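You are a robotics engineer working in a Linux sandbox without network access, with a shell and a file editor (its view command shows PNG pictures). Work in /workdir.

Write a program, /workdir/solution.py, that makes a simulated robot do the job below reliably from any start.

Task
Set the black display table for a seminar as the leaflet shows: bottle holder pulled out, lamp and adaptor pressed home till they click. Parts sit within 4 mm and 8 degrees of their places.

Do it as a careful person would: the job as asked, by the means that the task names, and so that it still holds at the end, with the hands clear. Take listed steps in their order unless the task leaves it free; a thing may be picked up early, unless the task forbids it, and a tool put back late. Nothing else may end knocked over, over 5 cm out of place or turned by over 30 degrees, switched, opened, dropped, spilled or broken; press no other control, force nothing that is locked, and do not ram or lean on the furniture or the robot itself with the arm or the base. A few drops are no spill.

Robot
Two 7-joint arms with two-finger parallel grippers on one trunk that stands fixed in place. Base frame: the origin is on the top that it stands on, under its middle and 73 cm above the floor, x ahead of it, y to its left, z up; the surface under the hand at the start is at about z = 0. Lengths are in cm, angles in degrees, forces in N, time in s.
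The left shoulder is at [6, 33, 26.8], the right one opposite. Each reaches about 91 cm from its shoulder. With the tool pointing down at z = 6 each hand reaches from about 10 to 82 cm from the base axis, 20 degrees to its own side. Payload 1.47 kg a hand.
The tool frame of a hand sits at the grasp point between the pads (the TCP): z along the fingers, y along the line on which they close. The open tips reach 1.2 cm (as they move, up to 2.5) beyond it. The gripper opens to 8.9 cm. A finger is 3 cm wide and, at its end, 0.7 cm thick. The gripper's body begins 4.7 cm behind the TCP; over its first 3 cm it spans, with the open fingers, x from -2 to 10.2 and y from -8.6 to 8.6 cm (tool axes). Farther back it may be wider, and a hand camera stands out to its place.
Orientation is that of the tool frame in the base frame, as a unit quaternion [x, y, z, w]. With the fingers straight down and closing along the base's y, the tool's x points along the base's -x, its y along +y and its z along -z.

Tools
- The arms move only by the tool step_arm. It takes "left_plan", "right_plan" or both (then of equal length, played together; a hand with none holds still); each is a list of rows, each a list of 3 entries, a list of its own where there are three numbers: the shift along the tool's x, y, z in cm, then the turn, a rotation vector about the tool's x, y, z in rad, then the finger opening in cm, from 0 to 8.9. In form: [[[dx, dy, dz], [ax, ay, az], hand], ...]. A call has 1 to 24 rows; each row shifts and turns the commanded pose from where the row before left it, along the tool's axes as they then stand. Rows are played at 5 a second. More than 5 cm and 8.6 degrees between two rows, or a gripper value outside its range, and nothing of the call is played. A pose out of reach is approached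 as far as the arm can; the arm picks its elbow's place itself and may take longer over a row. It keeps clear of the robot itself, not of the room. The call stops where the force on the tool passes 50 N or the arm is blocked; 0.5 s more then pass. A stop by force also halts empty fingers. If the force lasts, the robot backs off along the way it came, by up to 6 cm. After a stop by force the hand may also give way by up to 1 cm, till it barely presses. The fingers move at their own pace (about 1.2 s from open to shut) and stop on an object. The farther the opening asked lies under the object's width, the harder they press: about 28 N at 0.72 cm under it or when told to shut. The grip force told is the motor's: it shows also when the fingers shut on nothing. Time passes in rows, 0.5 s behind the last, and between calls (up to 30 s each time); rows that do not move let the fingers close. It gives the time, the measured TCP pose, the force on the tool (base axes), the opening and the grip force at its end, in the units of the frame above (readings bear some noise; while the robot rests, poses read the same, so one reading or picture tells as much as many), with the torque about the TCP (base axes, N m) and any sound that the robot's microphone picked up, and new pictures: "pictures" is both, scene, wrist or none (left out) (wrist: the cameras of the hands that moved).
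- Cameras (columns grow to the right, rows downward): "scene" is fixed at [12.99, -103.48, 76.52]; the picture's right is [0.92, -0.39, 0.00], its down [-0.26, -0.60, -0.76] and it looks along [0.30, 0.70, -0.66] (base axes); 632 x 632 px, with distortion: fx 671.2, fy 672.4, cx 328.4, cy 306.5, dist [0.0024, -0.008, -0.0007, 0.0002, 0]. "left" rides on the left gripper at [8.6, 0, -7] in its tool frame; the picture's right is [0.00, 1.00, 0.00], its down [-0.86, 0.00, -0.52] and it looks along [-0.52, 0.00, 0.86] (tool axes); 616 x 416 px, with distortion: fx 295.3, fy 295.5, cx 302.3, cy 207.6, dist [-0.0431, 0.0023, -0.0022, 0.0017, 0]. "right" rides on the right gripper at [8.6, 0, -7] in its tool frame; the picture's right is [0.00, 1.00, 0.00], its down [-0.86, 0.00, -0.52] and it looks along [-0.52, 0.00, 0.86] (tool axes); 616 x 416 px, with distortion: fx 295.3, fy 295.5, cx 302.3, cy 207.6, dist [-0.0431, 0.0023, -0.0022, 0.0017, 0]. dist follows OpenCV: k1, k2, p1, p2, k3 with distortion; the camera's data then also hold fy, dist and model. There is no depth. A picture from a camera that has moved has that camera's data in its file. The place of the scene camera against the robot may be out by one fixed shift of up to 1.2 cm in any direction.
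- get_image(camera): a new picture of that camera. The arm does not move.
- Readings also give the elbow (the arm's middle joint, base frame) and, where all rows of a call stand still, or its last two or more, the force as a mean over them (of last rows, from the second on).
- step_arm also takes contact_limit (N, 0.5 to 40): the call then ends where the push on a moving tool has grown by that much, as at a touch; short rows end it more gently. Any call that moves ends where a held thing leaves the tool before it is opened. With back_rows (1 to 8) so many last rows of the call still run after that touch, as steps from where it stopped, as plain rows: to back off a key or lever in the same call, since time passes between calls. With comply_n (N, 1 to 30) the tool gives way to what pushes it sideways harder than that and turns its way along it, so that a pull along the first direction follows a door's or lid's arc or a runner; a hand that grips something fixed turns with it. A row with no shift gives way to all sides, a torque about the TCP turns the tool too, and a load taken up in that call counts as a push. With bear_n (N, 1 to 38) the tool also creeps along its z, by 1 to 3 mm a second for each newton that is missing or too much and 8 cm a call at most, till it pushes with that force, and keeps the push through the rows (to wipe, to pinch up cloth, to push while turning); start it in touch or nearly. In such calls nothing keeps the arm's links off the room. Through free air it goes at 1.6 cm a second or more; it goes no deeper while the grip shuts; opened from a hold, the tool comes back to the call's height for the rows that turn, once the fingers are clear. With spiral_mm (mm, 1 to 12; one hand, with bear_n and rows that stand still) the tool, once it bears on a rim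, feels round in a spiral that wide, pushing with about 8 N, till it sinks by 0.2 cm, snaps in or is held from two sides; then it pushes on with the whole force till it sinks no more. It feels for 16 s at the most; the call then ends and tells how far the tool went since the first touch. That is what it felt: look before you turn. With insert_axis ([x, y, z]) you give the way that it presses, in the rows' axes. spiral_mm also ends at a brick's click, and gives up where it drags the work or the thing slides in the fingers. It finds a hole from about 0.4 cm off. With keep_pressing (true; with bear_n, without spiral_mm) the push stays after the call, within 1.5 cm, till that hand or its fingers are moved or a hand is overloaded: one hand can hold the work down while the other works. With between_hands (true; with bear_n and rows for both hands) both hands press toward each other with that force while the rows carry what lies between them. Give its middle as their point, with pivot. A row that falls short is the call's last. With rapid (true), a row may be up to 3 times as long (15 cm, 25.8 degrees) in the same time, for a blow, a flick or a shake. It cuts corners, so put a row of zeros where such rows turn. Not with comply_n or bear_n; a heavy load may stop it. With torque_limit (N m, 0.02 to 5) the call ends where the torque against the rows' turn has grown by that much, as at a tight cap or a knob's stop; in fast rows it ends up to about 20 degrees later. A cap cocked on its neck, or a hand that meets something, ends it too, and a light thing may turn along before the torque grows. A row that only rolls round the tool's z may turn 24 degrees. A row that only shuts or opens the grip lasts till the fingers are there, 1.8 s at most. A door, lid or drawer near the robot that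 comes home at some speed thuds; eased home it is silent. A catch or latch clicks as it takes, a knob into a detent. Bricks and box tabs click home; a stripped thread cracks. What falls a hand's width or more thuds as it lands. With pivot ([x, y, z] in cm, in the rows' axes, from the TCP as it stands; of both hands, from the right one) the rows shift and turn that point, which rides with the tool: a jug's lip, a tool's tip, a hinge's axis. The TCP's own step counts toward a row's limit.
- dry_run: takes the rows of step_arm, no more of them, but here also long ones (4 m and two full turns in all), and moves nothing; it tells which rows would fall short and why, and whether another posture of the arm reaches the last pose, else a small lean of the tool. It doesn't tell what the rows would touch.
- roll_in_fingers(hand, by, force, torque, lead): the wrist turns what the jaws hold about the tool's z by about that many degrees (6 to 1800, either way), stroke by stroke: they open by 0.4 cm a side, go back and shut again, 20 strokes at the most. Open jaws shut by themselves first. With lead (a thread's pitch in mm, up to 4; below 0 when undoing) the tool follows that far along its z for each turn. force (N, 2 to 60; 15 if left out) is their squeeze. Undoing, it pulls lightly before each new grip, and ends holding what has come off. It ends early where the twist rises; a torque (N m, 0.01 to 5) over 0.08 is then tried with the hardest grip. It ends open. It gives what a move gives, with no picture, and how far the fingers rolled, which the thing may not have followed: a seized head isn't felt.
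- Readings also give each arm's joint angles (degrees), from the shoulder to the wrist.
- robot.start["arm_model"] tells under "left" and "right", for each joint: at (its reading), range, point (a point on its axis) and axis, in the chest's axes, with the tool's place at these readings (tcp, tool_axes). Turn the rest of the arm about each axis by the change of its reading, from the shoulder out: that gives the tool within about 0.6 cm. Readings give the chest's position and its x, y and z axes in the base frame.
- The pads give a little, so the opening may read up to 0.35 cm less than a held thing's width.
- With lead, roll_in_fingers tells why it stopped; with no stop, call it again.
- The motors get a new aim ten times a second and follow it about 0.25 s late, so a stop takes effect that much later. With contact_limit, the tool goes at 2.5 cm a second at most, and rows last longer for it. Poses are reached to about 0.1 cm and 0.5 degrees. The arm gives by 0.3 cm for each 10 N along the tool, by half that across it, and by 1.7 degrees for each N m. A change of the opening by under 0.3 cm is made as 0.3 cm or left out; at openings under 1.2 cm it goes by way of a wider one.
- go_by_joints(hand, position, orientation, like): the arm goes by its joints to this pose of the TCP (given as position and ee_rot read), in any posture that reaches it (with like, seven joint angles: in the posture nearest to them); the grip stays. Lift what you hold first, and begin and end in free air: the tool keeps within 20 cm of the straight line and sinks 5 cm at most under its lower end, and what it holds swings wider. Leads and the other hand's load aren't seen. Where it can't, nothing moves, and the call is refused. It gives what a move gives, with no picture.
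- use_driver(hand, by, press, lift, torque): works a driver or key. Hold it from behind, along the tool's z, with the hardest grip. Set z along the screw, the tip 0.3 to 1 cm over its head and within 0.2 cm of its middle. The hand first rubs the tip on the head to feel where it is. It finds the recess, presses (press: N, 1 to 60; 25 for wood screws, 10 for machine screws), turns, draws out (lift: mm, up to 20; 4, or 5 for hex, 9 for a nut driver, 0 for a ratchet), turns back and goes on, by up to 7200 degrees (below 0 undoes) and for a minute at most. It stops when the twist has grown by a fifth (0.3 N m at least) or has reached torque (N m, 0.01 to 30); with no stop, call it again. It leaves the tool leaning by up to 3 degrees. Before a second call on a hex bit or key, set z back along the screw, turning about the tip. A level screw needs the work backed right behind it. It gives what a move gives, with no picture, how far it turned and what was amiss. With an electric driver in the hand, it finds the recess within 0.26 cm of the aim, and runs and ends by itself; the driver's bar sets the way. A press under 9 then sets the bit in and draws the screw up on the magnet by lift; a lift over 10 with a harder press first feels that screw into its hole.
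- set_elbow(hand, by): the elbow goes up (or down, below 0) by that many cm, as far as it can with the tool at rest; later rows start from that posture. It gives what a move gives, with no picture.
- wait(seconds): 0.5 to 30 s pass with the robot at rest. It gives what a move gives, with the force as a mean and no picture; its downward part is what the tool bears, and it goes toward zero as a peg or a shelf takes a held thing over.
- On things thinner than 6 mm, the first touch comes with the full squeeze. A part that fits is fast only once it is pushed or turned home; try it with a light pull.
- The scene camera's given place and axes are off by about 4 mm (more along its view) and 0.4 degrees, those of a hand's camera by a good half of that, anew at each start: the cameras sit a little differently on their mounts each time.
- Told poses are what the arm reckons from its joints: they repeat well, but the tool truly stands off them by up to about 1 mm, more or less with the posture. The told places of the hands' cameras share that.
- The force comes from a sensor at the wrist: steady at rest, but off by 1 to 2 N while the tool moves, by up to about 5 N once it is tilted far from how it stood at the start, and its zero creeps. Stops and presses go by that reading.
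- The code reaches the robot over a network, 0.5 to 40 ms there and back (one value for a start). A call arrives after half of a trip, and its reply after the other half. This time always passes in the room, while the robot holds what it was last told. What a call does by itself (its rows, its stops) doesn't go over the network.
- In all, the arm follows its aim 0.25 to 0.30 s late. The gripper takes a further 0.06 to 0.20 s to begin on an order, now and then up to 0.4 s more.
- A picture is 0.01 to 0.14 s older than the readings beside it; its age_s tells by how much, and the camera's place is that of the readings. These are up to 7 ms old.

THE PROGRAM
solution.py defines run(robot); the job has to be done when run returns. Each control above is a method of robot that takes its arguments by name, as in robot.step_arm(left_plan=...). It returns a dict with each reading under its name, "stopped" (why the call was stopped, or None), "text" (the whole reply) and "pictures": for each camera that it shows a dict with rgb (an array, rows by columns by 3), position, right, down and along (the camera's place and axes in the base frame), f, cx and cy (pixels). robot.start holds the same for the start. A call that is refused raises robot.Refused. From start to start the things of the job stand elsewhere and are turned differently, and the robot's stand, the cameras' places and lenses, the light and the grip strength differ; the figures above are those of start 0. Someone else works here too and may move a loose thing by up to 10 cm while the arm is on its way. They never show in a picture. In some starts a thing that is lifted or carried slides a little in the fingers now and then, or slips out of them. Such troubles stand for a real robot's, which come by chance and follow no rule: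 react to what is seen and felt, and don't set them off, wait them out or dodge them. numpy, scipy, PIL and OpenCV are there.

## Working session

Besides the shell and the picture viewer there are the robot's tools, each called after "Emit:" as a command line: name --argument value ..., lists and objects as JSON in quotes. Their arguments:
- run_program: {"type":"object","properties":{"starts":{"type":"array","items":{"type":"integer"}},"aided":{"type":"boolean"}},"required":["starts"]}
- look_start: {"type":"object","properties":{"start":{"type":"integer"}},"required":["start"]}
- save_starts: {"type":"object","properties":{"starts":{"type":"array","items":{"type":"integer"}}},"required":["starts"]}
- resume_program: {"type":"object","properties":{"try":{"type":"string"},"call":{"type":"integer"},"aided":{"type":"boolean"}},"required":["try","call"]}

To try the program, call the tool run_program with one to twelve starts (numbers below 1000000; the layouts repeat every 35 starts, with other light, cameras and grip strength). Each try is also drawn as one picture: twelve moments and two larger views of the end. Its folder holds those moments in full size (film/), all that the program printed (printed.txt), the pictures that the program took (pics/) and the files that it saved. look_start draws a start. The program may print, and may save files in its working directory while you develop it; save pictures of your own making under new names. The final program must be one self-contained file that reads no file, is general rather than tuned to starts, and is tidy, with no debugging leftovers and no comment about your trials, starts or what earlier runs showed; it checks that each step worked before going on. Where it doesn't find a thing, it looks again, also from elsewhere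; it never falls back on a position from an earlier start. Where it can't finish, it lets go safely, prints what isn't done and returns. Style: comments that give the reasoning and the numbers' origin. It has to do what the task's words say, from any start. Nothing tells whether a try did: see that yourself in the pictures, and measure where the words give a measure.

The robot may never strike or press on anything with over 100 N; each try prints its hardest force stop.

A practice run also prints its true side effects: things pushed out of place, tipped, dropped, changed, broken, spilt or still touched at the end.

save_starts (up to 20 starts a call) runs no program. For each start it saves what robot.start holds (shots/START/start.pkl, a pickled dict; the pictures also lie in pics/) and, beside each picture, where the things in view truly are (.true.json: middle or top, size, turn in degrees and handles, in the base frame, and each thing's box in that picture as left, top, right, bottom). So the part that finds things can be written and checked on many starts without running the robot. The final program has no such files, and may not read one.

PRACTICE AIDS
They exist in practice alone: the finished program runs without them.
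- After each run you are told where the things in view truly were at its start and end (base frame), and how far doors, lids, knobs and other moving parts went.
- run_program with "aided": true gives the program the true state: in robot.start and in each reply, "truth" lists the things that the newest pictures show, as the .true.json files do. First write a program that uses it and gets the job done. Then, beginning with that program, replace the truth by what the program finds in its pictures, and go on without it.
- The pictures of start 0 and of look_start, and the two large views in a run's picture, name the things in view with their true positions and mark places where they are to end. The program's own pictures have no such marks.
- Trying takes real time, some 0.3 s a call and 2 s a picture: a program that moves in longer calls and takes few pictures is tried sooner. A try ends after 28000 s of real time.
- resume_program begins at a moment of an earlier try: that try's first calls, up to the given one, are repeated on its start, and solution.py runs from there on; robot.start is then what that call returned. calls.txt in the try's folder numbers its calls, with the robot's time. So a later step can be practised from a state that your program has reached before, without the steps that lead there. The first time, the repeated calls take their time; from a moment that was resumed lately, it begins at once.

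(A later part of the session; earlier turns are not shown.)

```bash
cd /workdir && cat src/70_sight.py
```

```text
# ---------------------------------------------------------------------------
# Looking
# ---------------------------------------------------------------------------

# A look at a point from distance cm, the tool turned by yaw. At a pitch of 15 degrees
# the camera looks down steeply, at -10 from 41 degrees off the vertical.
View = collections.namedtuple("View", "hands point yaw distance pitch", defaults=[15])

# Each hand looks over its side of the table and of the worktop, from four directions.
TOUR = [View(["right"], (6, -28, 6), -70, 40), View(["right"], (3, -14, 6), 180, 36),
        View(["right"], (2, -10, 6), 70, 36), View(["right"], (-8, -15, 6), 0, 38),
        View(["left"], (12, 30, 6), 70, 40), View(["left"], (3, 10, 6), 180, 36),
        View(["left"], (3, 8, 6), -70, 36), View(["left"], (-6, 22, 6), 10, 38)]
OVERVIEW = [View(HANDS, (5, -14, 9), 0, 36), View(HANDS, (3, 10, 9), 0, 36), View(HANDS, (5, -6, 9), 180, 38)]
REACH = Box((-32, -49, 0), (32, 49, 0))   # where this job's things can be, in the table's frame
STANDS = ("marker board", "device block", "adaptor rest")
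SEEN, PLAIN = 0.4, 0.55   # support from which a fit counts, and from which no better one is sought


class Sight:
    """Keeps the scene's poses true to what the hands' cameras show."""

    def __init__(self, scene):
        self.scene, self.parts, self.table = scene, scene.parts, scene.table

    def boxes(self, *without):
        """All that may hide a thing from a camera."""
        boxes = [box for part in self.parts.values() if part not in without for box in part.placed()]
        return boxes + [box.placed(arm.pose @ arm.hold) for arm in self.scene.arms
                        if arm.held and arm.held not in without for box in arm.held.boxes]

    def take(self, views, frame=np.eye(4)):
        """The pictures from those of the views that an arm can get to, or near."""
        shots = []
        for view in views:
            obstacles = self.scene.obstacles()
            arms = sorted((arm for arm in self.scene.arms if arm.hand in view.hands), key=lambda arm: arm.is_parked)
            for aside, arm in itertools.product((0, 20, -20, 40, -40), arms):
                turned = turn("z", view.yaw + aside) @ DOWN @ turn("y", view.pitch)
                found = arm.posture([viewpoint(turned, carry(frame, view.point), view.distance)], obstacles, hand_spheres(WIDE))
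                if found:
                    self.scene.go(arm, found[0], WIDE)
                    shots.append(arm.look())
                    break
        return shots

    # -- The first look round -----------------------------------------------

    def survey(self):
        shots = self.find_table()
        shots += self.take(TOUR, self.table.pose)
        self.table.pose = calibrate(self.table.shape, self.table.pose, shots, self.boxes(self.table))
        self.balance(shots)
        leaflet, holder = self.parts["leaflet"], self.parts["bottle holder"]
        leaflet.pose = fit(leaflet.shape, leaflet.pose, shots, [], spread(0.3, 0.5, yaw=1)).pose
        holder.pose = self.table.pose @ at(0, HOLDER_Y)
        # Tall things first, as they hide the low ones.
        names = ("tablet", "phone", "bottle", "first marker", "second marker", "lamp post",
                 "pen block", "lamp head", "adaptor")
        missing = [self.parts[name] for name in names if not self.locate(self.parts[name], shots)]
        self.search(missing, shots=shots)
        if self.parts["adaptor rest"].pose is None:
            self.locate(self.parts["adaptor rest"], shots)

    def find_table(self):
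        """Find the table and the leaflet on it from high up, clear of whatever stands there."""
        def best_fit(part, poses, spreads):
            fits = [fit(part.shape, pose, shots, [], spreads, leaps=3) for pose in poses]
            return max((found for found in fits if found.support > SEEN and found.count > 40),
                       key=lambda found: found.support, default=None)

        leaflet, shots = self.parts["leaflet"], []
        for wide in (22, 8, 36):
            shots += self.take([View(["left"], (26, wide, 6), 0, 50, 18), View(["right"], (26, -wide, 6), 0, 50, 18)])
            seen = sightings(self.table.shape.faces, range(-15, 16, 3), Box((0, -75, 0), (60, 55, 0)), 0, shots, [])
            table = best_fit(self.table, [pose for pose, _ in seen], spread(0.8, 0.8, yaw=1.5))
            # The leaflet stands somewhere behind the socket.
            sheet = table and best_fit(leaflet, [table.pose @ at(x, y) for x in (16, 19, 22) for y in range(-9, 10, 3)],
                                       spread(1, 1.5, yaw=5))
            if sheet:
                self.table.pose, leaflet.pose = table.pose, sheet.pose
                return shots
        raise Trouble("the table with its leaflet is not to be seen")

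    def balance(self, shots):
        """Take each camera's colour cast out by the white socket plate."""
        plate = carry(self.table.pose @ at(*SOCKET), [(x, y, TOP + 0.3) for x in (-3.2, 3.2) for y in range(-3, 4)])
        boxes = self.boxes(self.table)
        for arm in self.scene.arms:
            whites = [colour for shot in shots if shot.camera is arm.camera
                      for colour in pick(shot.smooth, shot.project(plate))[shot.sees(plate, boxes)]]
            if whites:
                arm.camera.gain = 200 / np.median(whites, axis=0)

    # -- Finding a part wherever it is ---------------------------------------

    def guesses(self, part, stance, shots, fallen):
        """Poses that the part may have in this stance, each with its merit."""
        upright = stance is part.stances[0]
        outline = np.vstack([face.corners for face in stance.faces]) * [1, 1, 0]
        # The outline is tried in turns that move its ends by 0.6 cm.
        yaws = np.arange(0, min(180, 360 / len(part.alike)) if upright else 360, np.degrees(0.6 / length(outline).max()))
        # A square face does not tell to which side of it the rest of a lying part is.
        middle = outline.mean(axis=0)
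        sides = [at(*middle) @ turn("z", yaw) @ at(*-middle) @ stance.turned
                 for yaw in ([0] if upright else range(0, 360, 90 if np.ptp(outline, axis=0).max() < 8 else 180))]
        floors = part.floors if upright else (0, TOP, *[STAND] * part.is_thin)
        for floor in floors if fallen or not part.is_thin else [STAND]:
            for pose, merit in sightings(stance.faces, yaws, REACH.placed(self.table.pose), floor + stance.level,
                                         shots, self.boxes(part)):
                yield from ((pose @ side, merit) for side in sides)
        if upright and fallen and (seat := self.scene.seats[part.name]).base.pose is not None:
            yield from ((pose, 0.7) for pose in [seat.rest, seat.leaned(0)][:1 + seat.leans])
        if upright and part.stand is not None:
            yield part.stand, 0.7
        if upright and part.name == "lamp post":
            # It is thin and grey, and easily missed; but it shares a board with the markers.
            yield from ((board @ at(*COLLARS[0], STAND + stance.level - board[2, 3]), 0.7) for board in self.boards())

    def has_room(self, part, pose):
        """Only in its own seat or in a stand can a part be sunk into another thing."""
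        if part.name in self.scene.seats and self.scene.seats[part.name].is_near(pose):
            return True
        stands = [self.parts[name] for name in STANDS if part.name not in STANDS]
        return Obstacles([WORKTOP, *self.boxes(part, *stands)]).clearances(moved_spheres(pose, part.spheres)).min() > -0.4

    def contacts(self, part, pose):
        """How high over the part's lowest point other things come near enough to hold it."""
        spheres = moved_spheres(pose, part.spheres)
        near = self.scene.obstacles(part).clearances(spheres).min(axis=1) < 0.6
        return (spheres[:, 2] - spheres[:, 2].min())[near]

    def fit_fallen(self, part, level, shots, boxes):
        """The level fit, or a tilted one that is better: by little if something props it up,
        else by far. None if the part would float."""
        tilted = fit(part.shape, level.pose, shots, boxes, spread(0.5, 0.5, 0.7, 6, 6, 4), leaps=3) if level.support < 0.9 else level
        props = self.contacts(part, tilted.pose)
        if len(props) and tilted.support > level.support + (0.06 if props.max() > 0.8 else 0.25):
            return tilted
        return level if len(self.contacts(part, level.pose)) else None

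    def locate(self, part, shots, fallen=False):
        """Find the part in these pictures. Unless it may have fallen, it is taken
        to stand if so it plainly can."""
        part.pose, part.shots, boxes, fits = None, shots, self.boxes(part), []
        # One picture shows an outline of two to three times the part's length; more than that is asked.
        enough = 3.5 * length(part.boxes[0].high - part.boxes[0].low) / part.shape.spacing
        for stance in part.stances:
            for pose, merit in self.guesses(part, stance, shots, fallen):
                found = fit(part.shape, pose, shots, boxes, spread(0.5, 0.5, yaw=5))
                if fallen:
                    found = self.fit_fallen(part, found, shots, boxes)
                # Pale edges lie about everywhere, so a lying part has to show plainly.
                shows = found and found.support > (SEEN if found.pose[2, 2] > 0.99 else PLAIN) and found.count > enough
                if shows and self.has_room(part, found.pose):
                    fits.append((found.support * merit, found))
            if not fallen and any(found.support > PLAIN for _, found in fits):
                break
        if fits:
            # Of the fits at the likeliest place, the one that explains the most edges.
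            likeliest = max(fits, key=lambda both: both[0])[1].pose
            part.pose = max((found for _, found in fits if gap(found.pose, likeliest)[0] < 2.5),
                            key=lambda found: (found.support - 0.35) * found.count).pose
        return bool(fits)

    def missing(self, shots, parts):
        """Those of the parts that these pictures should show in their places, and do not."""
        fits = [(part, fit(part.shape, part.pose, shots, self.boxes(part), spread(0.3, 0.3, yaw=3)))
                for part in parts if part.pose is not None]
        return [part for part, found in fits if found.count > 60 and found.support < 0.25]

    def search(self, parts, shots=(), fallen=False):
        """Look for the parts from more and more sides: where they were, then all over."""
        shots, rounds = list(shots), [TOUR[:4], TOUR[4:]]
        rounds += [[view._replace(yaw=view.yaw + 50, pitch=5) for view in views] for views in rounds]
        for part in parts:
            if part.pose is not None:
                x, y, _ = place_of(inverse(self.table.pose) @ part.pose)
                rounds.insert(0, [View(HANDS, (x, y, 4), yaw, 36, 5) for yaw in (0, 90, 180, 270)])
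                part.pose, part.lost = None, part.pose
        for views in rounds:
            if parts:
                shots += self.take(views, self.table.pose)
                # What moved one part may have moved others.
                parts = parts + self.missing(shots, self.scene.loose)
                for part in parts:
                    part.pose = None
                parts = [part for part in parts if not self.locate(part, shots, fallen)]
        if parts:
            raise Trouble(f"the {parts[0].name} is not to be seen")
        self.place_stands()
        for part in self.scene.loose:
            if part.tell and part.shots and part.pose is not None:
                self.tell_ends(part)

    def tell_ends(self, part):
        """Settle which way round the part is, with looks from its sides if need be."""
        def weigh(shots):
            return np.array([sum(part.tell(part.pose @ flip, shot, self.boxes(part)) for shot in shots) for flip in flips])

        flips = [flip for flip in part.flips if flip is part.flips[0] or (
            self.has_room(part, part.pose @ flip) and any(part.likeness(part.pose @ flip, stance) > 0.7 for stance in part.stances))]
        heading = yaw_of(part.pose @ inverse(part.stance.turned))
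        views = [View(HANDS, place_of(part.pose), heading + yaw, distance, pitch) for yaw, distance, pitch in
                 [(90, 36, -5), (-90, 36, -5), (90, 32, -20), (-90, 32, -20), (0, 32, -20), (180, 32, -20)]]
        # A part that falls or topples tends to leave its foot where it was.
        evidence = weigh(part.shots) - [part.strayed(part.pose @ flip) for flip in flips]
        while views and (evidence > evidence.max() - 1.4).sum() > 1:
            evidence = evidence + weigh(self.take([views.pop(0)]))
        part.turn_by(flips[evidence.argmax()])
        part.shots = []

    def place_stands(self):
        """The wooden stands are placed by what stands in them, while all of that does."""
        tablet, phone, post, adaptor = (self.parts[name] for name in ("tablet", "phone", "lamp post", "adaptor"))
        if tablet.stands_at(STAND) and phone.stands_at(STAND):
            x, y, _ = place_of(tablet.pose + phone.pose) / 2
            self.parts["device block"].pose = flat(x, y, yaw_of(tablet.pose), 1.5)
        if post.stands_at(STAND) and (boards := self.boards()):
            self.parts["marker board"].pose = min(boards, key=lambda board: gap(board, post.pose)[0])
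        if adaptor.stands_at(REST):
            self.parts["adaptor rest"].pose = flat(*place_of(adaptor.pose)[:2], yaw_of(adaptor.pose), 1.25)

    def boards(self):
        """The two ways in which the marker board may lie under both markers."""
        markers = self.parts["first marker"], self.parts["second marker"]
        if not all(marker.stands_at(STAND) for marker in markers):
            return []
        one, two = (place_of(marker.pose) for marker in markers)
        row = flat(*(one + two)[:2] / 2, np.degrees(np.arctan2(*(two - one)[1::-1])), 1.8)
        return [row @ turn("z", yaw) @ at(*-np.mean(COLLARS[1:], axis=0)) for yaw in (0, 180)]

    # -- Close looks --------------------------------------------------------

    def check(self, part, arm):
        """Refit a resting part from where the hand is. Gives False if it is seen to be gone."""
        found = fit(part.shape, part.pose, [arm.look()], self.boxes(part),
                    spread(0 if part.is_end_on(arm.pose) else 0.25, 0.25, yaw=3), level_frame(part.pose))
        if found.support > SEEN and found.count > 15:
            part.pose = found.pose
        return found.support > SEEN or found.count <= 15

    def confirm(self, seat, arm):
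        """Whether the part that the arm has just left rests in its seat. Failing a good
        view from where the hand is, it looks from across; a device shows both ends only so."""
        part, shots = seat.part, [] if seat.leans and seat.part.is_end_on(arm.pose) else [arm.look()]
        spreads = spread(0.3, 0.05, 0.05, roll=3, yaw=0.3) if seat.leans else spread(0.15, 0.15, 0.05, 1.5, 1.5, 2)
        foot = level_frame(part.pose @ at(0, 0, part.boxes[0].low[2] + seat.depth / 2))
        across = yaw_of(part.pose) % 180 - 90
        for yaw in (None, across, across + 180):
            if yaw is not None:
                shots += self.take([View(HANDS, place_of(part.pose), yaw, 30)])
            found = fit(part.shape, part.pose, shots, self.boxes(part), spreads, foot, leaps=2)
            if found.support > SEEN and found.count > 15:
                part.pose = at(*-self.drift(seat, shots)) @ found.pose
                return True
        return False

    def fit_held(self, arm, shot, spreads, leaps=0, slid=0.0):
        """Fit the held part. The pads keep it centred and square between them."""
        # The frame lies in the pads' plane, its z as far up as that allows.
        x, _, z = arm.pose[2, :3]
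        frame = arm.pose @ turn("y", np.degrees(np.arctan2(x, z)))
        pose = raised(arm.pose @ arm.hold, -slid * frame[2, 2], frame[:3, 2])
        return fit(arm.held.shape, pose, [shot], self.boxes(arm.held), spreads, frame, leaps)

    def settle_hold(self, arm):
        """See where along the pads the part is, while it still rests at a known height."""
        found = self.fit_held(arm, arm.look(), spread(0 if arm.held.is_end_on(arm.pose) else 0.1, 0.02))
        if found.support > SEEN and found.count > 15:
            arm.hold = inverse(arm.pose) @ found.pose

    def in_hand(self, arm, shot):
        """See whether the part has slid down in the fingers. One picture tells depth
        poorly, so that is believed only where it fits clearly better."""
        firm = self.fit_held(arm, shot, spread(0.02, 0.02, 0.02))
        slid = max((self.fit_held(arm, shot, spread(0.05, 0.02, 0.4, pitch=1), 2, down) for down in (0, 0.8, 1.6, 2.4)),
                   key=lambda found: found.support * (found.count > 15))
        if slid.support > max(SEEN, firm.support + 0.08) and slid.count > 15:
            arm.hold = inverse(arm.pose) @ slid.pose

    def aim(self, arm, seat):
        """Refit the held part, and give the shift to be added to its way into the seat.
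        A device, seen edge-on, would only be misjudged."""
        shot = arm.look()
        if not seat.leans:
            self.in_hand(arm, shot)
        return self.drift(seat, [shot])

    def drift(self, seat, shots):
        """How far the seat lies in these pictures from where it is thought to be:
        the hand stands up to 1 mm off its reading, and its camera with it."""
        guide = self.table if seat.base.name == "lamp post" else seat.base
        place = place_of(seat.pose)
        found = fit(guide.shape, guide.pose, shots, self.boxes(guide), spread(0.1, 0.1, yaw=0.1), at(*place))
        if found.support > SEEN and found.count > 15:
            return carry(found.pose @ inverse(guide.pose), place) - place
        return np.zeros(3)
```

```bash
cd /workdir && cat src/40_parts.py
```

```text
# ---------------------------------------------------------------------------
# The things of the job. Sizes were measured with the hand cameras and by touch.
# ---------------------------------------------------------------------------

# The table's frame: origin on the worktop under the middle of its front edge,
# x away from the robot, y to the left.
TOP = 6.7                      # height of the table's top
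POCKET = (9.92, 6.85)          # for the pen block; its rim stands 0.2 proud
SOCKET = (10.42, -10.11)       # for the adaptor; its plate stands 0.3 proud
LAMP_FOOT = (9.92, -22.29)     # for the post; its rim stands 0.2 proud
SLOT_X, LONG_SLOT_Y, SHORT_SLOT_Y = 2.74, -1.49, -18.43
SLOT_WIDTH, SLOT_DEPTH = 1.46, 1.3
HOLDER_Y, HOLDER_TRAVEL = 18.35, 8.6
HOLDER_HOLE = 4.4              # the middle of its hole, behind its front
BLOCK_HOLES = (-1.6, 1.6)
HUB = 5.6                      # the lamp head's socket lies this far along its x
STAND, REST = 1.2, 0.85        # heights of what stands in a wooden stand, or in the adaptor's rest
COLLARS = ((3.0, 4.5), (2.8, -4.7), (-3.2, -4.7))   # on the marker board: the post's, and the markers'
WEDGE = 33                     # degrees by which a device leans in its slot
ALL_ROUND = range(0, 360, 30)
ROLLS = (0, 12, -12)
PHONE_GRIPS = [(0, 0, 1.5), (0, 0, 4.5), (0, 0, -3)]
SPARE = 1.2       # the fingers open this much wider than what they take or leave
VIEW_RISE = 9.0   # from this far above a grip, the camera has the part in its middle

WORKTOP = Box((-60, -200, -20), (200, 200, 0))
# Other jobs stand to both sides, with leaflets of their own at the back. There are walls
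# behind the bench and at its left end; far to the right, nothing is known to be free.
SURROUNDINGS = [Box((-15, 46, 0), (45, 110, 7)), Box((13, 53, 0), (45, 110, 35)),
                Box((-15, -110, 0), (45, -47, 7)), Box((10, -110, 0), (45, -49, 35)),
                Box((42, -200, 0), (60, 200, 200)), Box((-200, 114, 0), (60, 200, 200)),
                Box((-200, -200, 0), (60, -90, 200))]


def centred(size, corner=0.0):
    return Box(-np.array(size) / 2, np.array(size) / 2, corner)


# A way to take a part: the width held, and the tool's pose in the part's frame.
# A rough grip serves to move the part, but not to fit it.
Grip = collections.namedtuple("Grip", "cost width tool rough")


def cost_of(option):
    return option.cost


def grips_from_above(point, yaws, width, bite, cost=0.0, rough=False, shifts=(0,), rolls=(0,), lean=45):
    """Grips whose tips reach bite under the point. To keep off things beside the part,
    the tool may shift or pitch between the pads, or roll a little against them;
    it then stays higher, so that the tips' corners go no deeper."""
    grips = []
    for yaw, shift, roll, pitch in itertools.product(yaws, shifts, rolls, range(-lean, lean + 1, 15)):
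        higher = 1.5 * abs(np.sin(np.radians(pitch))) + (width + SPARE) / 2 * abs(np.sin(np.radians(roll)))
        tool = (at(*point) @ at(0, 0, higher - bite / 2) @ turn("z", yaw) @ at(shift, 0, 0) @ DOWN
                @ turn("x", roll) @ at(0, 0, bite / 2) @ turn("y", pitch) @ at(0, 0, -tip_reach(width)))
        grips.append(Grip(cost + abs(pitch) / 10 + abs(roll) / 4 + 1.5 * abs(shift), width, tool, rough or roll != 0))
    return grips


# A way for a part to rest: how it is then turned, the height of its middle,
# the faces that it shows to the sky, and the grips that take it so.
Stance = collections.namedtuple("Stance", "turned level faces grips")
ON_SIDE, ON_OTHER_SIDE, ON_EDGE, UPSIDE_DOWN = turn("x", 90), turn("x", -90), turn("y", 90), turn("x", 180)
ABOUT_FACE = turn("z", 180)
THIN = (STAND, 0, TOP)   # a thin part's floors: it begins in a stand, but may land on its end anywhere


class Part:
    """A thing, with its pose once it has been found. The frame of a loose part lies
    in its middle, z up as it stands; floors are the heights on which it can stand so.
    flips are turns that leave its outline the same, and tell weighs a picture's evidence for one."""

    def __init__(self, name, shape, boxes, grips=(), alike=(0,), floors=(0, TOP), tell=None, flips=(ABOUT_FACE,)):
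        self.name, self.shape, self.boxes, self.floors = name, shape, boxes, floors
        self.tell, self.flips = tell, [np.eye(4), *flips]
        self.stances = [Stance(np.eye(4), -boxes[0].low[2], shape and shape.faces, sorted(grips, key=cost_of))]
        self.alike = [turn("z", yaw) for yaw in alike]   # turns that leave it the same
        self.pose = None
        self.lost = None    # its pose when it was last lost sight of
        self.stand = None   # its pose in its wooden stand, once it has been taken from there
        self.shots = []     # the pictures that it was found in, till its ends are told apart

    def may_lie(self, turns, paints, points, others=()):
        """Add stances in which it may land after a fall. It is then taken at one of the points, or
        roughly at one of the others, with the tips 0.25 cm over the surface or as deep as they go."""
        for turned in turns:
            corners = self.boxes[0].placed(turned).corners
            size, grips = np.ptp(corners, axis=0), []
            for point, (width, yaws) in itertools.product([*points, *others], [(size[1], (0, 180)), (size[0], (90, 270))]):
                # A finger under its foot would be in the way at its seat; a flat part has no foot.
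                footed = abs((turn("z", yaws[0])[:3, 1] @ turned[:3, :3])[2]) > 0.5 and width > size.min()
                rough = footed or point in others
                if width < WIDE - SPARE:
                    grips += grips_from_above((*carry(turned, point)[:2], corners[:, 2].max()), yaws, width,
                                              min(size[2] - 0.25, 4.2), 1 + rough, rough,
                                              rolls=ROLLS if size[2] > 2.5 and point == points[0] else (0,), lean=60)
            self.stances.append(Stance(turned, -corners[:, 2].min(), self.shape.faces_lying(turned, paints), sorted(
                (grip._replace(tool=inverse(turned) @ grip.tool) for grip in grips), key=cost_of)))
        return self

    def likeness(self, pose, stance):
        """The cosine of the angle by which the pose is tilted out of the stance."""
        return max((pose @ alike)[2, :3] @ stance.turned[2, :3] for alike in self.alike)

    @property
    def stance(self):
        return max(self.stances, key=functools.partial(self.likeness, self.pose))

    def strayed(self, pose):
        """How far across the bench its foot would have gone since it was lost, from 0 to 1 for 10 cm."""
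        if self.lost is None:
            return 0.0
        foot = self.boxes[0].corners[::2]
        return min(1.0, *(length((carry(pose @ alike, foot) - carry(self.lost, foot))[:, :2]).mean() / 10 for alike in self.alike))

    def turn_by(self, flip):
        """Apply the flip. Of the like poses that result, keep the one that its stance's grips are for."""
        self.pose = self.pose @ flip
        top = self.stance.turned[2, :3]
        self.pose = max((self.pose @ alike for alike in self.alike), key=lambda pose: round(pose[2, :3] @ top, 3))

    @property
    def is_thin(self):
        return STAND in self.floors

    @property
    def up(self):
        """The way by which a hand comes to it and lifts it: straight up, unless it leans."""
        return self.pose[:3, :3] @ self.stance.turned[2, :3]

    def spheres(self):
        return np.vstack([box.spheres() for box in self.boxes])

    def offset(self, pose):
        """Distance and angle between the part and pose, turns that leave it the same aside."""
        if len(self.alike) == len(ALL_ROUND):
            return gap(self.pose, pose)[0], np.degrees(np.arccos(min(1.0, self.pose[:3, 2] @ pose[:3, 2])))
        return min((gap(self.pose @ alike, pose) for alike in self.alike), key=lambda both: both[1])

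    def is_end_on(self, tool):
        """Whether it is long and lies along the hand's gaze, which then cannot tell where it ends."""
        return self.boxes[0].low[0] < -3.2 and abs(self.pose[:3, 1] @ tool[:3, 1]) > 0.7

    def stands_at(self, floor):
        return self.pose is not None and self.pose[2, 2] > 0.9 and abs(self.pose[2, 3] + self.boxes[0].low[2] - floor) < 0.3

    def placed(self):
        return [] if self.pose is None else [box.placed(self.pose) for box in self.boxes]


def gap_at_hub(pose, shot, boxes):
    """The lamp head's side shows a gap between its socket and its diffuser, 3.5 cm from
    the middle. Gives how much more that place stands out than its like at the other end."""
    eye = carry(inverse(pose), shot.eye)
    points = carry(pose, [[[(end * (x + dx), 1.25 * np.sign(eye[1]), z) for dx in (-0.3, 0, 0.3) for z in (-0.7, -0.4)]
                           for x in (1.8, 3.5, 5.2)] for end in (1, -1)])
    if pose[2, 2] < 0.9 or abs(eye[1]) < 0.25 * eye[2] or not shot.sees(points.reshape(-1, 3), boxes).all():
        return 0.0
    colours = pick(shot.smooth, shot.project(points)).mean(axis=2)
    contrast = length(np.diff(colours, axis=1)).sum(axis=1) / (length(colours).mean(axis=1) + 25)
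    return contrast[0] - contrast[1]


def red_back(pose, shot, boxes):
    """The phone's back is red. At a glancing angle it only mirrors the room, as its screen does."""
    side = unit(shot.eye - place_of(pose)) @ pose[:3, 1]
    points = carry(pose, [(x, 0.4 * np.sign(side), z) for x in (-2, -1, 0, 1, 2) for z in (-3, -1, 1, 3, 5)])
    points = points[shot.sees(points, boxes)]
    if abs(side) < 0.4 or len(points) < 4:
        return 0.0
    return np.sign(side) * (np.percentile(pick(shot.painted("red"), shot.project(points)), 70) - 0.4)


def showing(features, body):
    """A tell that counts the points of a part's small features that are seen, less those
    that are not although the Box body leaves them in view."""
    def tell(pose, shot, boxes):
        found = fit(features, pose, [shot], boxes + [body.placed(pose)], spread(0.05, 0.05, 0.05), leaps=0)
        return (found.support - 0.3) * found.count / 15
    return tell


def make_parts():
    holes = [Mark(ring(0.73, 2.15, hole), "dark") for hole in BLOCK_HOLES]
    pins = [Piece.rod([(0.2, -2.95), (0.2, -1.25)], "light", x) for x in (-0.95, 0.95)]
    port = [Mark(oblong(0, 0, 2.98, 0.82, 0.28), "dark")]
    # The tablet has its screen in a white frame on one side, and a grey pad on the other.
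    sides = [Mark(carry(ON_SIDE, oblong(0, 0, 0.44, 19.2, 12)), "dark", (0, -1, 0)),
             Mark(carry(ON_OTHER_SIDE, oblong(0, 0.75, 0.5, 5.55, 5.55)), None, (0, 1, 0))]

    def marker(name):
        return Part(name, Shape([Piece.rod([(0.68, 2.1), (0.66, 5.74), (0.54, 5.86)], "purple"),
                                 Piece.rod([(0.7, -5.85), (0.7, 2.1)], "white")],
                                [Mark(ring(0.7, 2.1), "purple", normal=None)], [Mark(ring(0.65, 5.6), "purple")]),
                    [centred((1.4, 1.4, 11.8), 0.7)],
                    grips_from_above((0, 0, 5.9), ALL_ROUND, 1.4, 3.2), ALL_ROUND, floors=THIN
                    ).may_lie([ON_SIDE], ["purple", "white"], [(0, 0, 3), (0, 0, 0.5), (0, 0, 4.8)], [(0, 0, -2.5), (0, 0, -4.8)])

    parts = [
        Part("table",
             Shape(marks=[Mark(oblong(*POCKET, TOP + 0.2, 4.15, 6.95), "light"),
                          Mark(oblong(*SOCKET, TOP + 0.15, 8.39, 8.39), "white"),
                          Mark(oblong(*LAMP_FOOT, TOP + 0.2, 2.11, 2.11), "light"),
                          Mark(oblong(SLOT_X, LONG_SLOT_Y, TOP, SLOT_WIDTH, 23.41), "dark"),
                          Mark(oblong(SLOT_X, SHORT_SLOT_Y, TOP, SLOT_WIDTH, 8.43), "dark")],
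                   faces=[Mark(oblong(7.5, 0, TOP, 15, 54.6), "black"), Mark(oblong(*SOCKET, TOP, 8.4, 8.4), "white")],
                   spacing=0.4),
             [Box((0, -27.3, 4.9), (40.2, 27.3, TOP), corner=3)]),
        # The leaflet's frame lies under the middle of its lower edge; it leans back by 27 degrees.
        Part("leaflet",
             Shape(marks=[Mark([(5.4, 21, TOP + 10.7), (0, 21, TOP + 0.1), (0, -21, TOP + 0.1), (5.4, -21, TOP + 10.7)],
                               "white", normal=(-0.89, 0, 0.45), closed=False)], spacing=0.8),
             [Box((0, -21, 0), (1, 21, 29.7), pose=at(0, 0, TOP) @ turn("y", 27)),
              Box((7, -21, TOP), (19.3, 21, TOP + 14))]),
        # The holder's frame is the table's, moved to the holder's middle line and out with it.
        Part("bottle holder",
             Shape([Piece.box((-1.7, -1.02, 5.3), (-0.15, 1.02, 7.25), "green", 0.2)],
                   [Mark(ring(3.05, 6.2, HOLDER_HOLE, count=48))]),
             [Box((0, -4.1, 0.8), (11.6, 4.1, 6.2)), Box((-1.75, -1, 5.3), (0, 1, 7.25))],
             grips_from_above((-2.05, 0, 7.1), (0, 180), 2.0, 1.9)),
        Part("marker board", None, [Box((-6, -7, -1.8), (6, 7, STAND - 1.8))]
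             + [centred((2.6, 2.6, 3.6)).placed(at(x, y)) for x, y in COLLARS]),
        Part("device block", None, [centred((17, 9, 3))]),
        Part("adaptor rest", Shape([Piece.box((-3.2, -2.2, -1.25), (3.2, 2.2, 1.25))],
                                   faces=[Mark(oblong(0, 0, 1.25, 6.4, 4.4), "timber")]),
             [centred((6.4, 4.4, 2.5))], alike=(0, 180), floors=[0]),
        Part("pen block",
             Shape([Piece.box((-3, -1.6, -2.2), (3, 1.6, 2.15), "green", 0.1)], holes,
                   [Mark(oblong(0, 0, 2.2, 6, 3.2), "green")]),
             [centred((6, 3.2, 4.4))],
             grips_from_above((0, 0, 2.2), (0, 180), 3.2, 1.8, shifts=(0, 1.5, -1.5), rolls=ROLLS)
             + grips_from_above((0, 0, 2.2), (90, 270), 6.0, 1.8, cost=0.7, shifts=(0, 1, -1)), (0, 180),
             tell=showing(Shape(marks=holes), centred((5, 2.2, 3.4))), flips=[UPSIDE_DOWN]
             ).may_lie([ON_SIDE, ON_EDGE, UPSIDE_DOWN], ["green"], [(0, 0, 0.9), (0, 0, 1.6)], [(-2, 0, -1), (2, 0, -1)]),
        marker("first marker"), marker("second marker"),
        Part("adaptor",
             Shape([Piece.box((-2.15, -1.47, -1.25), (2.15, 1.47, 2.97), "blue", 0.5), *pins], port,
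                   [Mark(oblong(0, 0, 2.7, 4.4, 3), "blue")]),
             [centred((4.4, 3, 5.9))],
             grips_from_above((0, 0, 2.95), (0, 180), 3.0, 2.8, shifts=(0, 1, -1))
             + grips_from_above((0, 0, 2.95), (0, 180), 3.0, 1.8, cost=1.5, shifts=(0, 1, -1), rolls=ROLLS)
             + grips_from_above((0, 0, 2.95), (90, 270), 4.4, 2.8, cost=0.7, shifts=(0, 0.7, -0.7)),
             (0, 180), floors=(0, REST, TOP),
             tell=showing(Shape(pins, port, spacing=0.2), Box((-2, -1.3, -1.1), (2, 1.3, 2.6))),
             flips=[at(0, 0, 0.86) @ turn("y", angle) @ at(0, 0, -0.86) for angle in (90, 180, 270)]
             ).may_lie([ON_SIDE, ON_EDGE, UPSIDE_DOWN], ["blue"], [(0, 0, 0.5), (0, 0, 1.5)], [(-1.3, 0, 0.5), (1.3, 0, 0.5)]),
        Part("lamp post",
             Shape([Piece.box((-0.6, -0.6, -8.5), (0.6, 0.6, 8.5), None, 0.05)],
                   [Mark(oblong(0, 0, 8.5, 1.2, 1.2))], [Mark(oblong(0, 0, 8.5, 1.2, 1.2), "white")]),
             [centred((1.2, 1.2, 17))],
             grips_from_above((0, 0, 8.5), (0, 90, 180, 270), 1.2, 3.5), (0, 90, 180, 270), floors=THIN
             ).may_lie([ON_SIDE], ["white"], [(0, 0, 3), (0, 0, -1), (0, 0, 7)], [(0, 0, -4), (0, 0, -7)]),
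        Part("lamp head",
             Shape([Piece.box((-6.9, -1.3, 0.2), (6.9, 1.3, 1), "white", 0.15),
                    Piece.box((4.3, -1.3, -1), (6.9, 1.3, 0.2), "white"), Piece.box((-6.5, -1.1, -1), (2.7, 1.1, 0.2))],
                   faces=[Mark(oblong(0, 0, 1, 13.8, 2.6), "white")]),
             [centred((13.8, 2.6, 2))],
             grips_from_above((5.3, 0, 1), (0, 180), 2.6, 1.6, rolls=ROLLS)
             + [grip for x in (3, 0.5, -2.5, -5) for grip in
                grips_from_above((x, 0, 1), (0, 180), 2.6, 1.6, cost=abs(x) / 3, rough=True, rolls=ROLLS)],
             tell=gap_at_hub
             ).may_lie([ON_SIDE, ON_OTHER_SIDE, ON_EDGE, UPSIDE_DOWN], ["white"] * 3, [(1.5, 0, 0), (-4.5, 0, 0)], [(5.5, 0, 0)]),
        Part("bottle",
             Shape([Piece.rod([(1.51, 6.85), (1.51, 8.3), (1.43, 8.38)], "teal"),
                    Piece.rod([(2.35, -8.3), (2.9, -7.75), (2.9, 1.7), (2.5, 3.6), (1.8, 5.4), (1.25, 6.85)])],
                   [Mark(ring(1.51, 6.85), "teal", normal=None)], [Mark(ring(1.55, 8.1), "teal")]),
             [Box((-2.9, -2.9, -8.3), (2.9, 2.9, 3.7), 2.9), Box((-2.3, -2.3, 1.7), (2.3, 2.3, 6.3), 2.3),
              Box((-1.55, -1.55, 5.2), (1.55, 1.55, 8.3), 1.55)],
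             grips_from_above((0, 0, 8.3), ALL_ROUND, 3.1, 1.8), ALL_ROUND
             ).may_lie([ON_SIDE], ["teal", "water"], [(0, 0, -0.5), (0, 0, 1)], [(0, 0, -3.5)]),
        # The devices' screens face along their -y.
        Part("tablet",
             Shape([Piece.box((-10.5, -0.44, -6.9), (10.5, 0.38, 7.05), None, (0.8, 0.2, 0.8))],
                   faces=[Mark(oblong(0, 0, 6.8, 21, 0.8), "white")], spacing=0.5),
             [centred((21.3, 1, 13.8))], grips_from_above((0, 0, 6.9), (0, 180), 0.8, 3.2),
             floors=(*THIN, TOP - SLOT_DEPTH), tell=showing(Shape(marks=sides), centred((19, 0.2, 12)))),
        Part("phone",
             Shape([Piece.box((-3.35, -0.36, -7), (3.35, 0.4, 7.03), None, (0.85, 0.2, 0.85))],
                   faces=[Mark(oblong(0, 0, 5.5, 6.8, 0.8), "red")]),
             [centred((6.8, 0.8, 14))], grips_from_above((0, 0, 7), (0, 180), 0.8, 3.2),
             floors=(*THIN, TOP - SLOT_DEPTH), tell=red_back, flips=[ABOUT_FACE, UPSIDE_DOWN, UPSIDE_DOWN @ ABOUT_FACE]
             ).may_lie([ON_SIDE], ["red"], [], PHONE_GRIPS).may_lie([ON_OTHER_SIDE], ["black"], [], PHONE_GRIPS)]
    return {part.name: part for part in parts}


class Seat:
    """Where a part goes: its pose when home, in the frame of the thing that takes it.
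    It enters by depth. A device in a slot then comes to lean back. For a thin part,
    ledge is how far before its seat the table's top is bare, to try its length on."""

    def __init__(self, part, base, home, depth, clicks=False, leans=False, ledge=0.0):
        self.part, self.base, self.home = part, base, home
        self.depth, self.clicks, self.leans, self.ledge = depth, clicks, leans, ledge
        self.clicked = False

    def leaned(self, degrees):
        """Turned about the slot's middle, with the lower corner kept on the slot's floor."""
        pivot = at(0, 0, self.part.boxes[0].low[2] + self.depth / 2)
        return (self.base.pose @ self.home @ at(0, 0, 0.5 * np.sin(np.radians(degrees)))
                @ pivot @ turn("x", -degrees) @ inverse(pivot))

    @classmethod
    def stop(cls, part, table, pose):
        """A place for the part to wait: its wooden stand, or just a surface."""
        return cls(part, table, inverse(table.pose) @ pose, 2.4 if pose is part.stand else 0.0)

    @property
    def pose(self):
        """Where the hand brings the part. At 6 degrees a device is sure to tip the
        right way, and the hand keeps off the lamp."""
        return self.leaned(6 if self.leans else 0)

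    @property
    def rest(self):
        """Where the part ends. A device wedges in its slot."""
        return self.leaned(WEDGE if self.leans else 0)

    def is_near(self, pose):
        return self.base.pose is not None and min(gap(pose, self.rest)[0], gap(pose, self.pose)[0]) < 2.5

    @property
    def filled(self):
        """A device can sit anywhere along its slot, so there the task's 4 mm are checked with
        0.7 mm to spare. Else a part is held to its place by its hole, or is far from it."""
        if self.part.pose is None or self.base.pose is None or (self.clicks and not self.clicked):
            return False
        distance, angle = self.part.offset(self.rest)
        centred = not self.leans or abs(place_of(inverse(self.rest) @ self.part.pose)[0]) < 0.33
        return centred and distance < 0.7 and angle < 8

    def parting(self, tool, width):
        """The tool poses and openings by which the hand leaves the part. A device is
        let down on the nearer finger, which backs off to 0.5 cm behind its top edge."""
        if not self.leans:
            # A finger that lies under the part has to come out from there first.
            out = [tool @ at(0, 0, -5)] * int(abs(tool[2, 1]) > 0.5)
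            return [(pose, width + SPARE) for pose in (tool, *out, raised([tool, *out][-1], VIEW_RISE))]
        upright = self.leaned(0) @ inverse(self.pose) @ tool
        back = self.base.pose[:3, 0] * (7.0 / 2 - 8.0)
        end = at(*back) @ raised(upright, -0.9)
        return [(tool, width + 0.6), (end, 7.0), (raised(end, VIEW_RISE), 7.0)]


def make_seats(parts):
    """The seats, in the leaflet's order."""
    table, block, post = parts["table"], parts["pen block"], parts["lamp post"]
    seats = [Seat(block, table, flat(*POCKET, 90, 6.9), 2.2)]
    seats += [Seat(parts[name], block, at(hole, 0, 4.45), 3.65)
              for name, hole in zip(("first marker", "second marker"), BLOCK_HOLES)]
    seats += [Seat(parts["adaptor"], table, flat(*SOCKET, 90, 8.3), 1.65, clicks=True),
              Seat(post, table, flat(*LAMP_FOOT, 0, 12.7), 2.7, clicks=True, ledge=2.2),
              Seat(parts["lamp head"], post, flat(0, 0, -90, 8.3) @ at(-HUB, 0, 0), 1.2, clicks=True),
              Seat(parts["bottle"], parts["bottle holder"], at(HOLDER_HOLE, 0, 9.5), 5.0),
              Seat(parts["tablet"], table, flat(SLOT_X, LONG_SLOT_Y, 90, TOP - SLOT_DEPTH + 6.9),
                   SLOT_DEPTH, leans=True, ledge=1.5),
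              Seat(parts["phone"], table, flat(SLOT_X, SHORT_SLOT_Y, 90, TOP - SLOT_DEPTH + 7),
                   SLOT_DEPTH, leans=True, ledge=1.5)]
    return {seat.part.name: seat for seat in seats}
```

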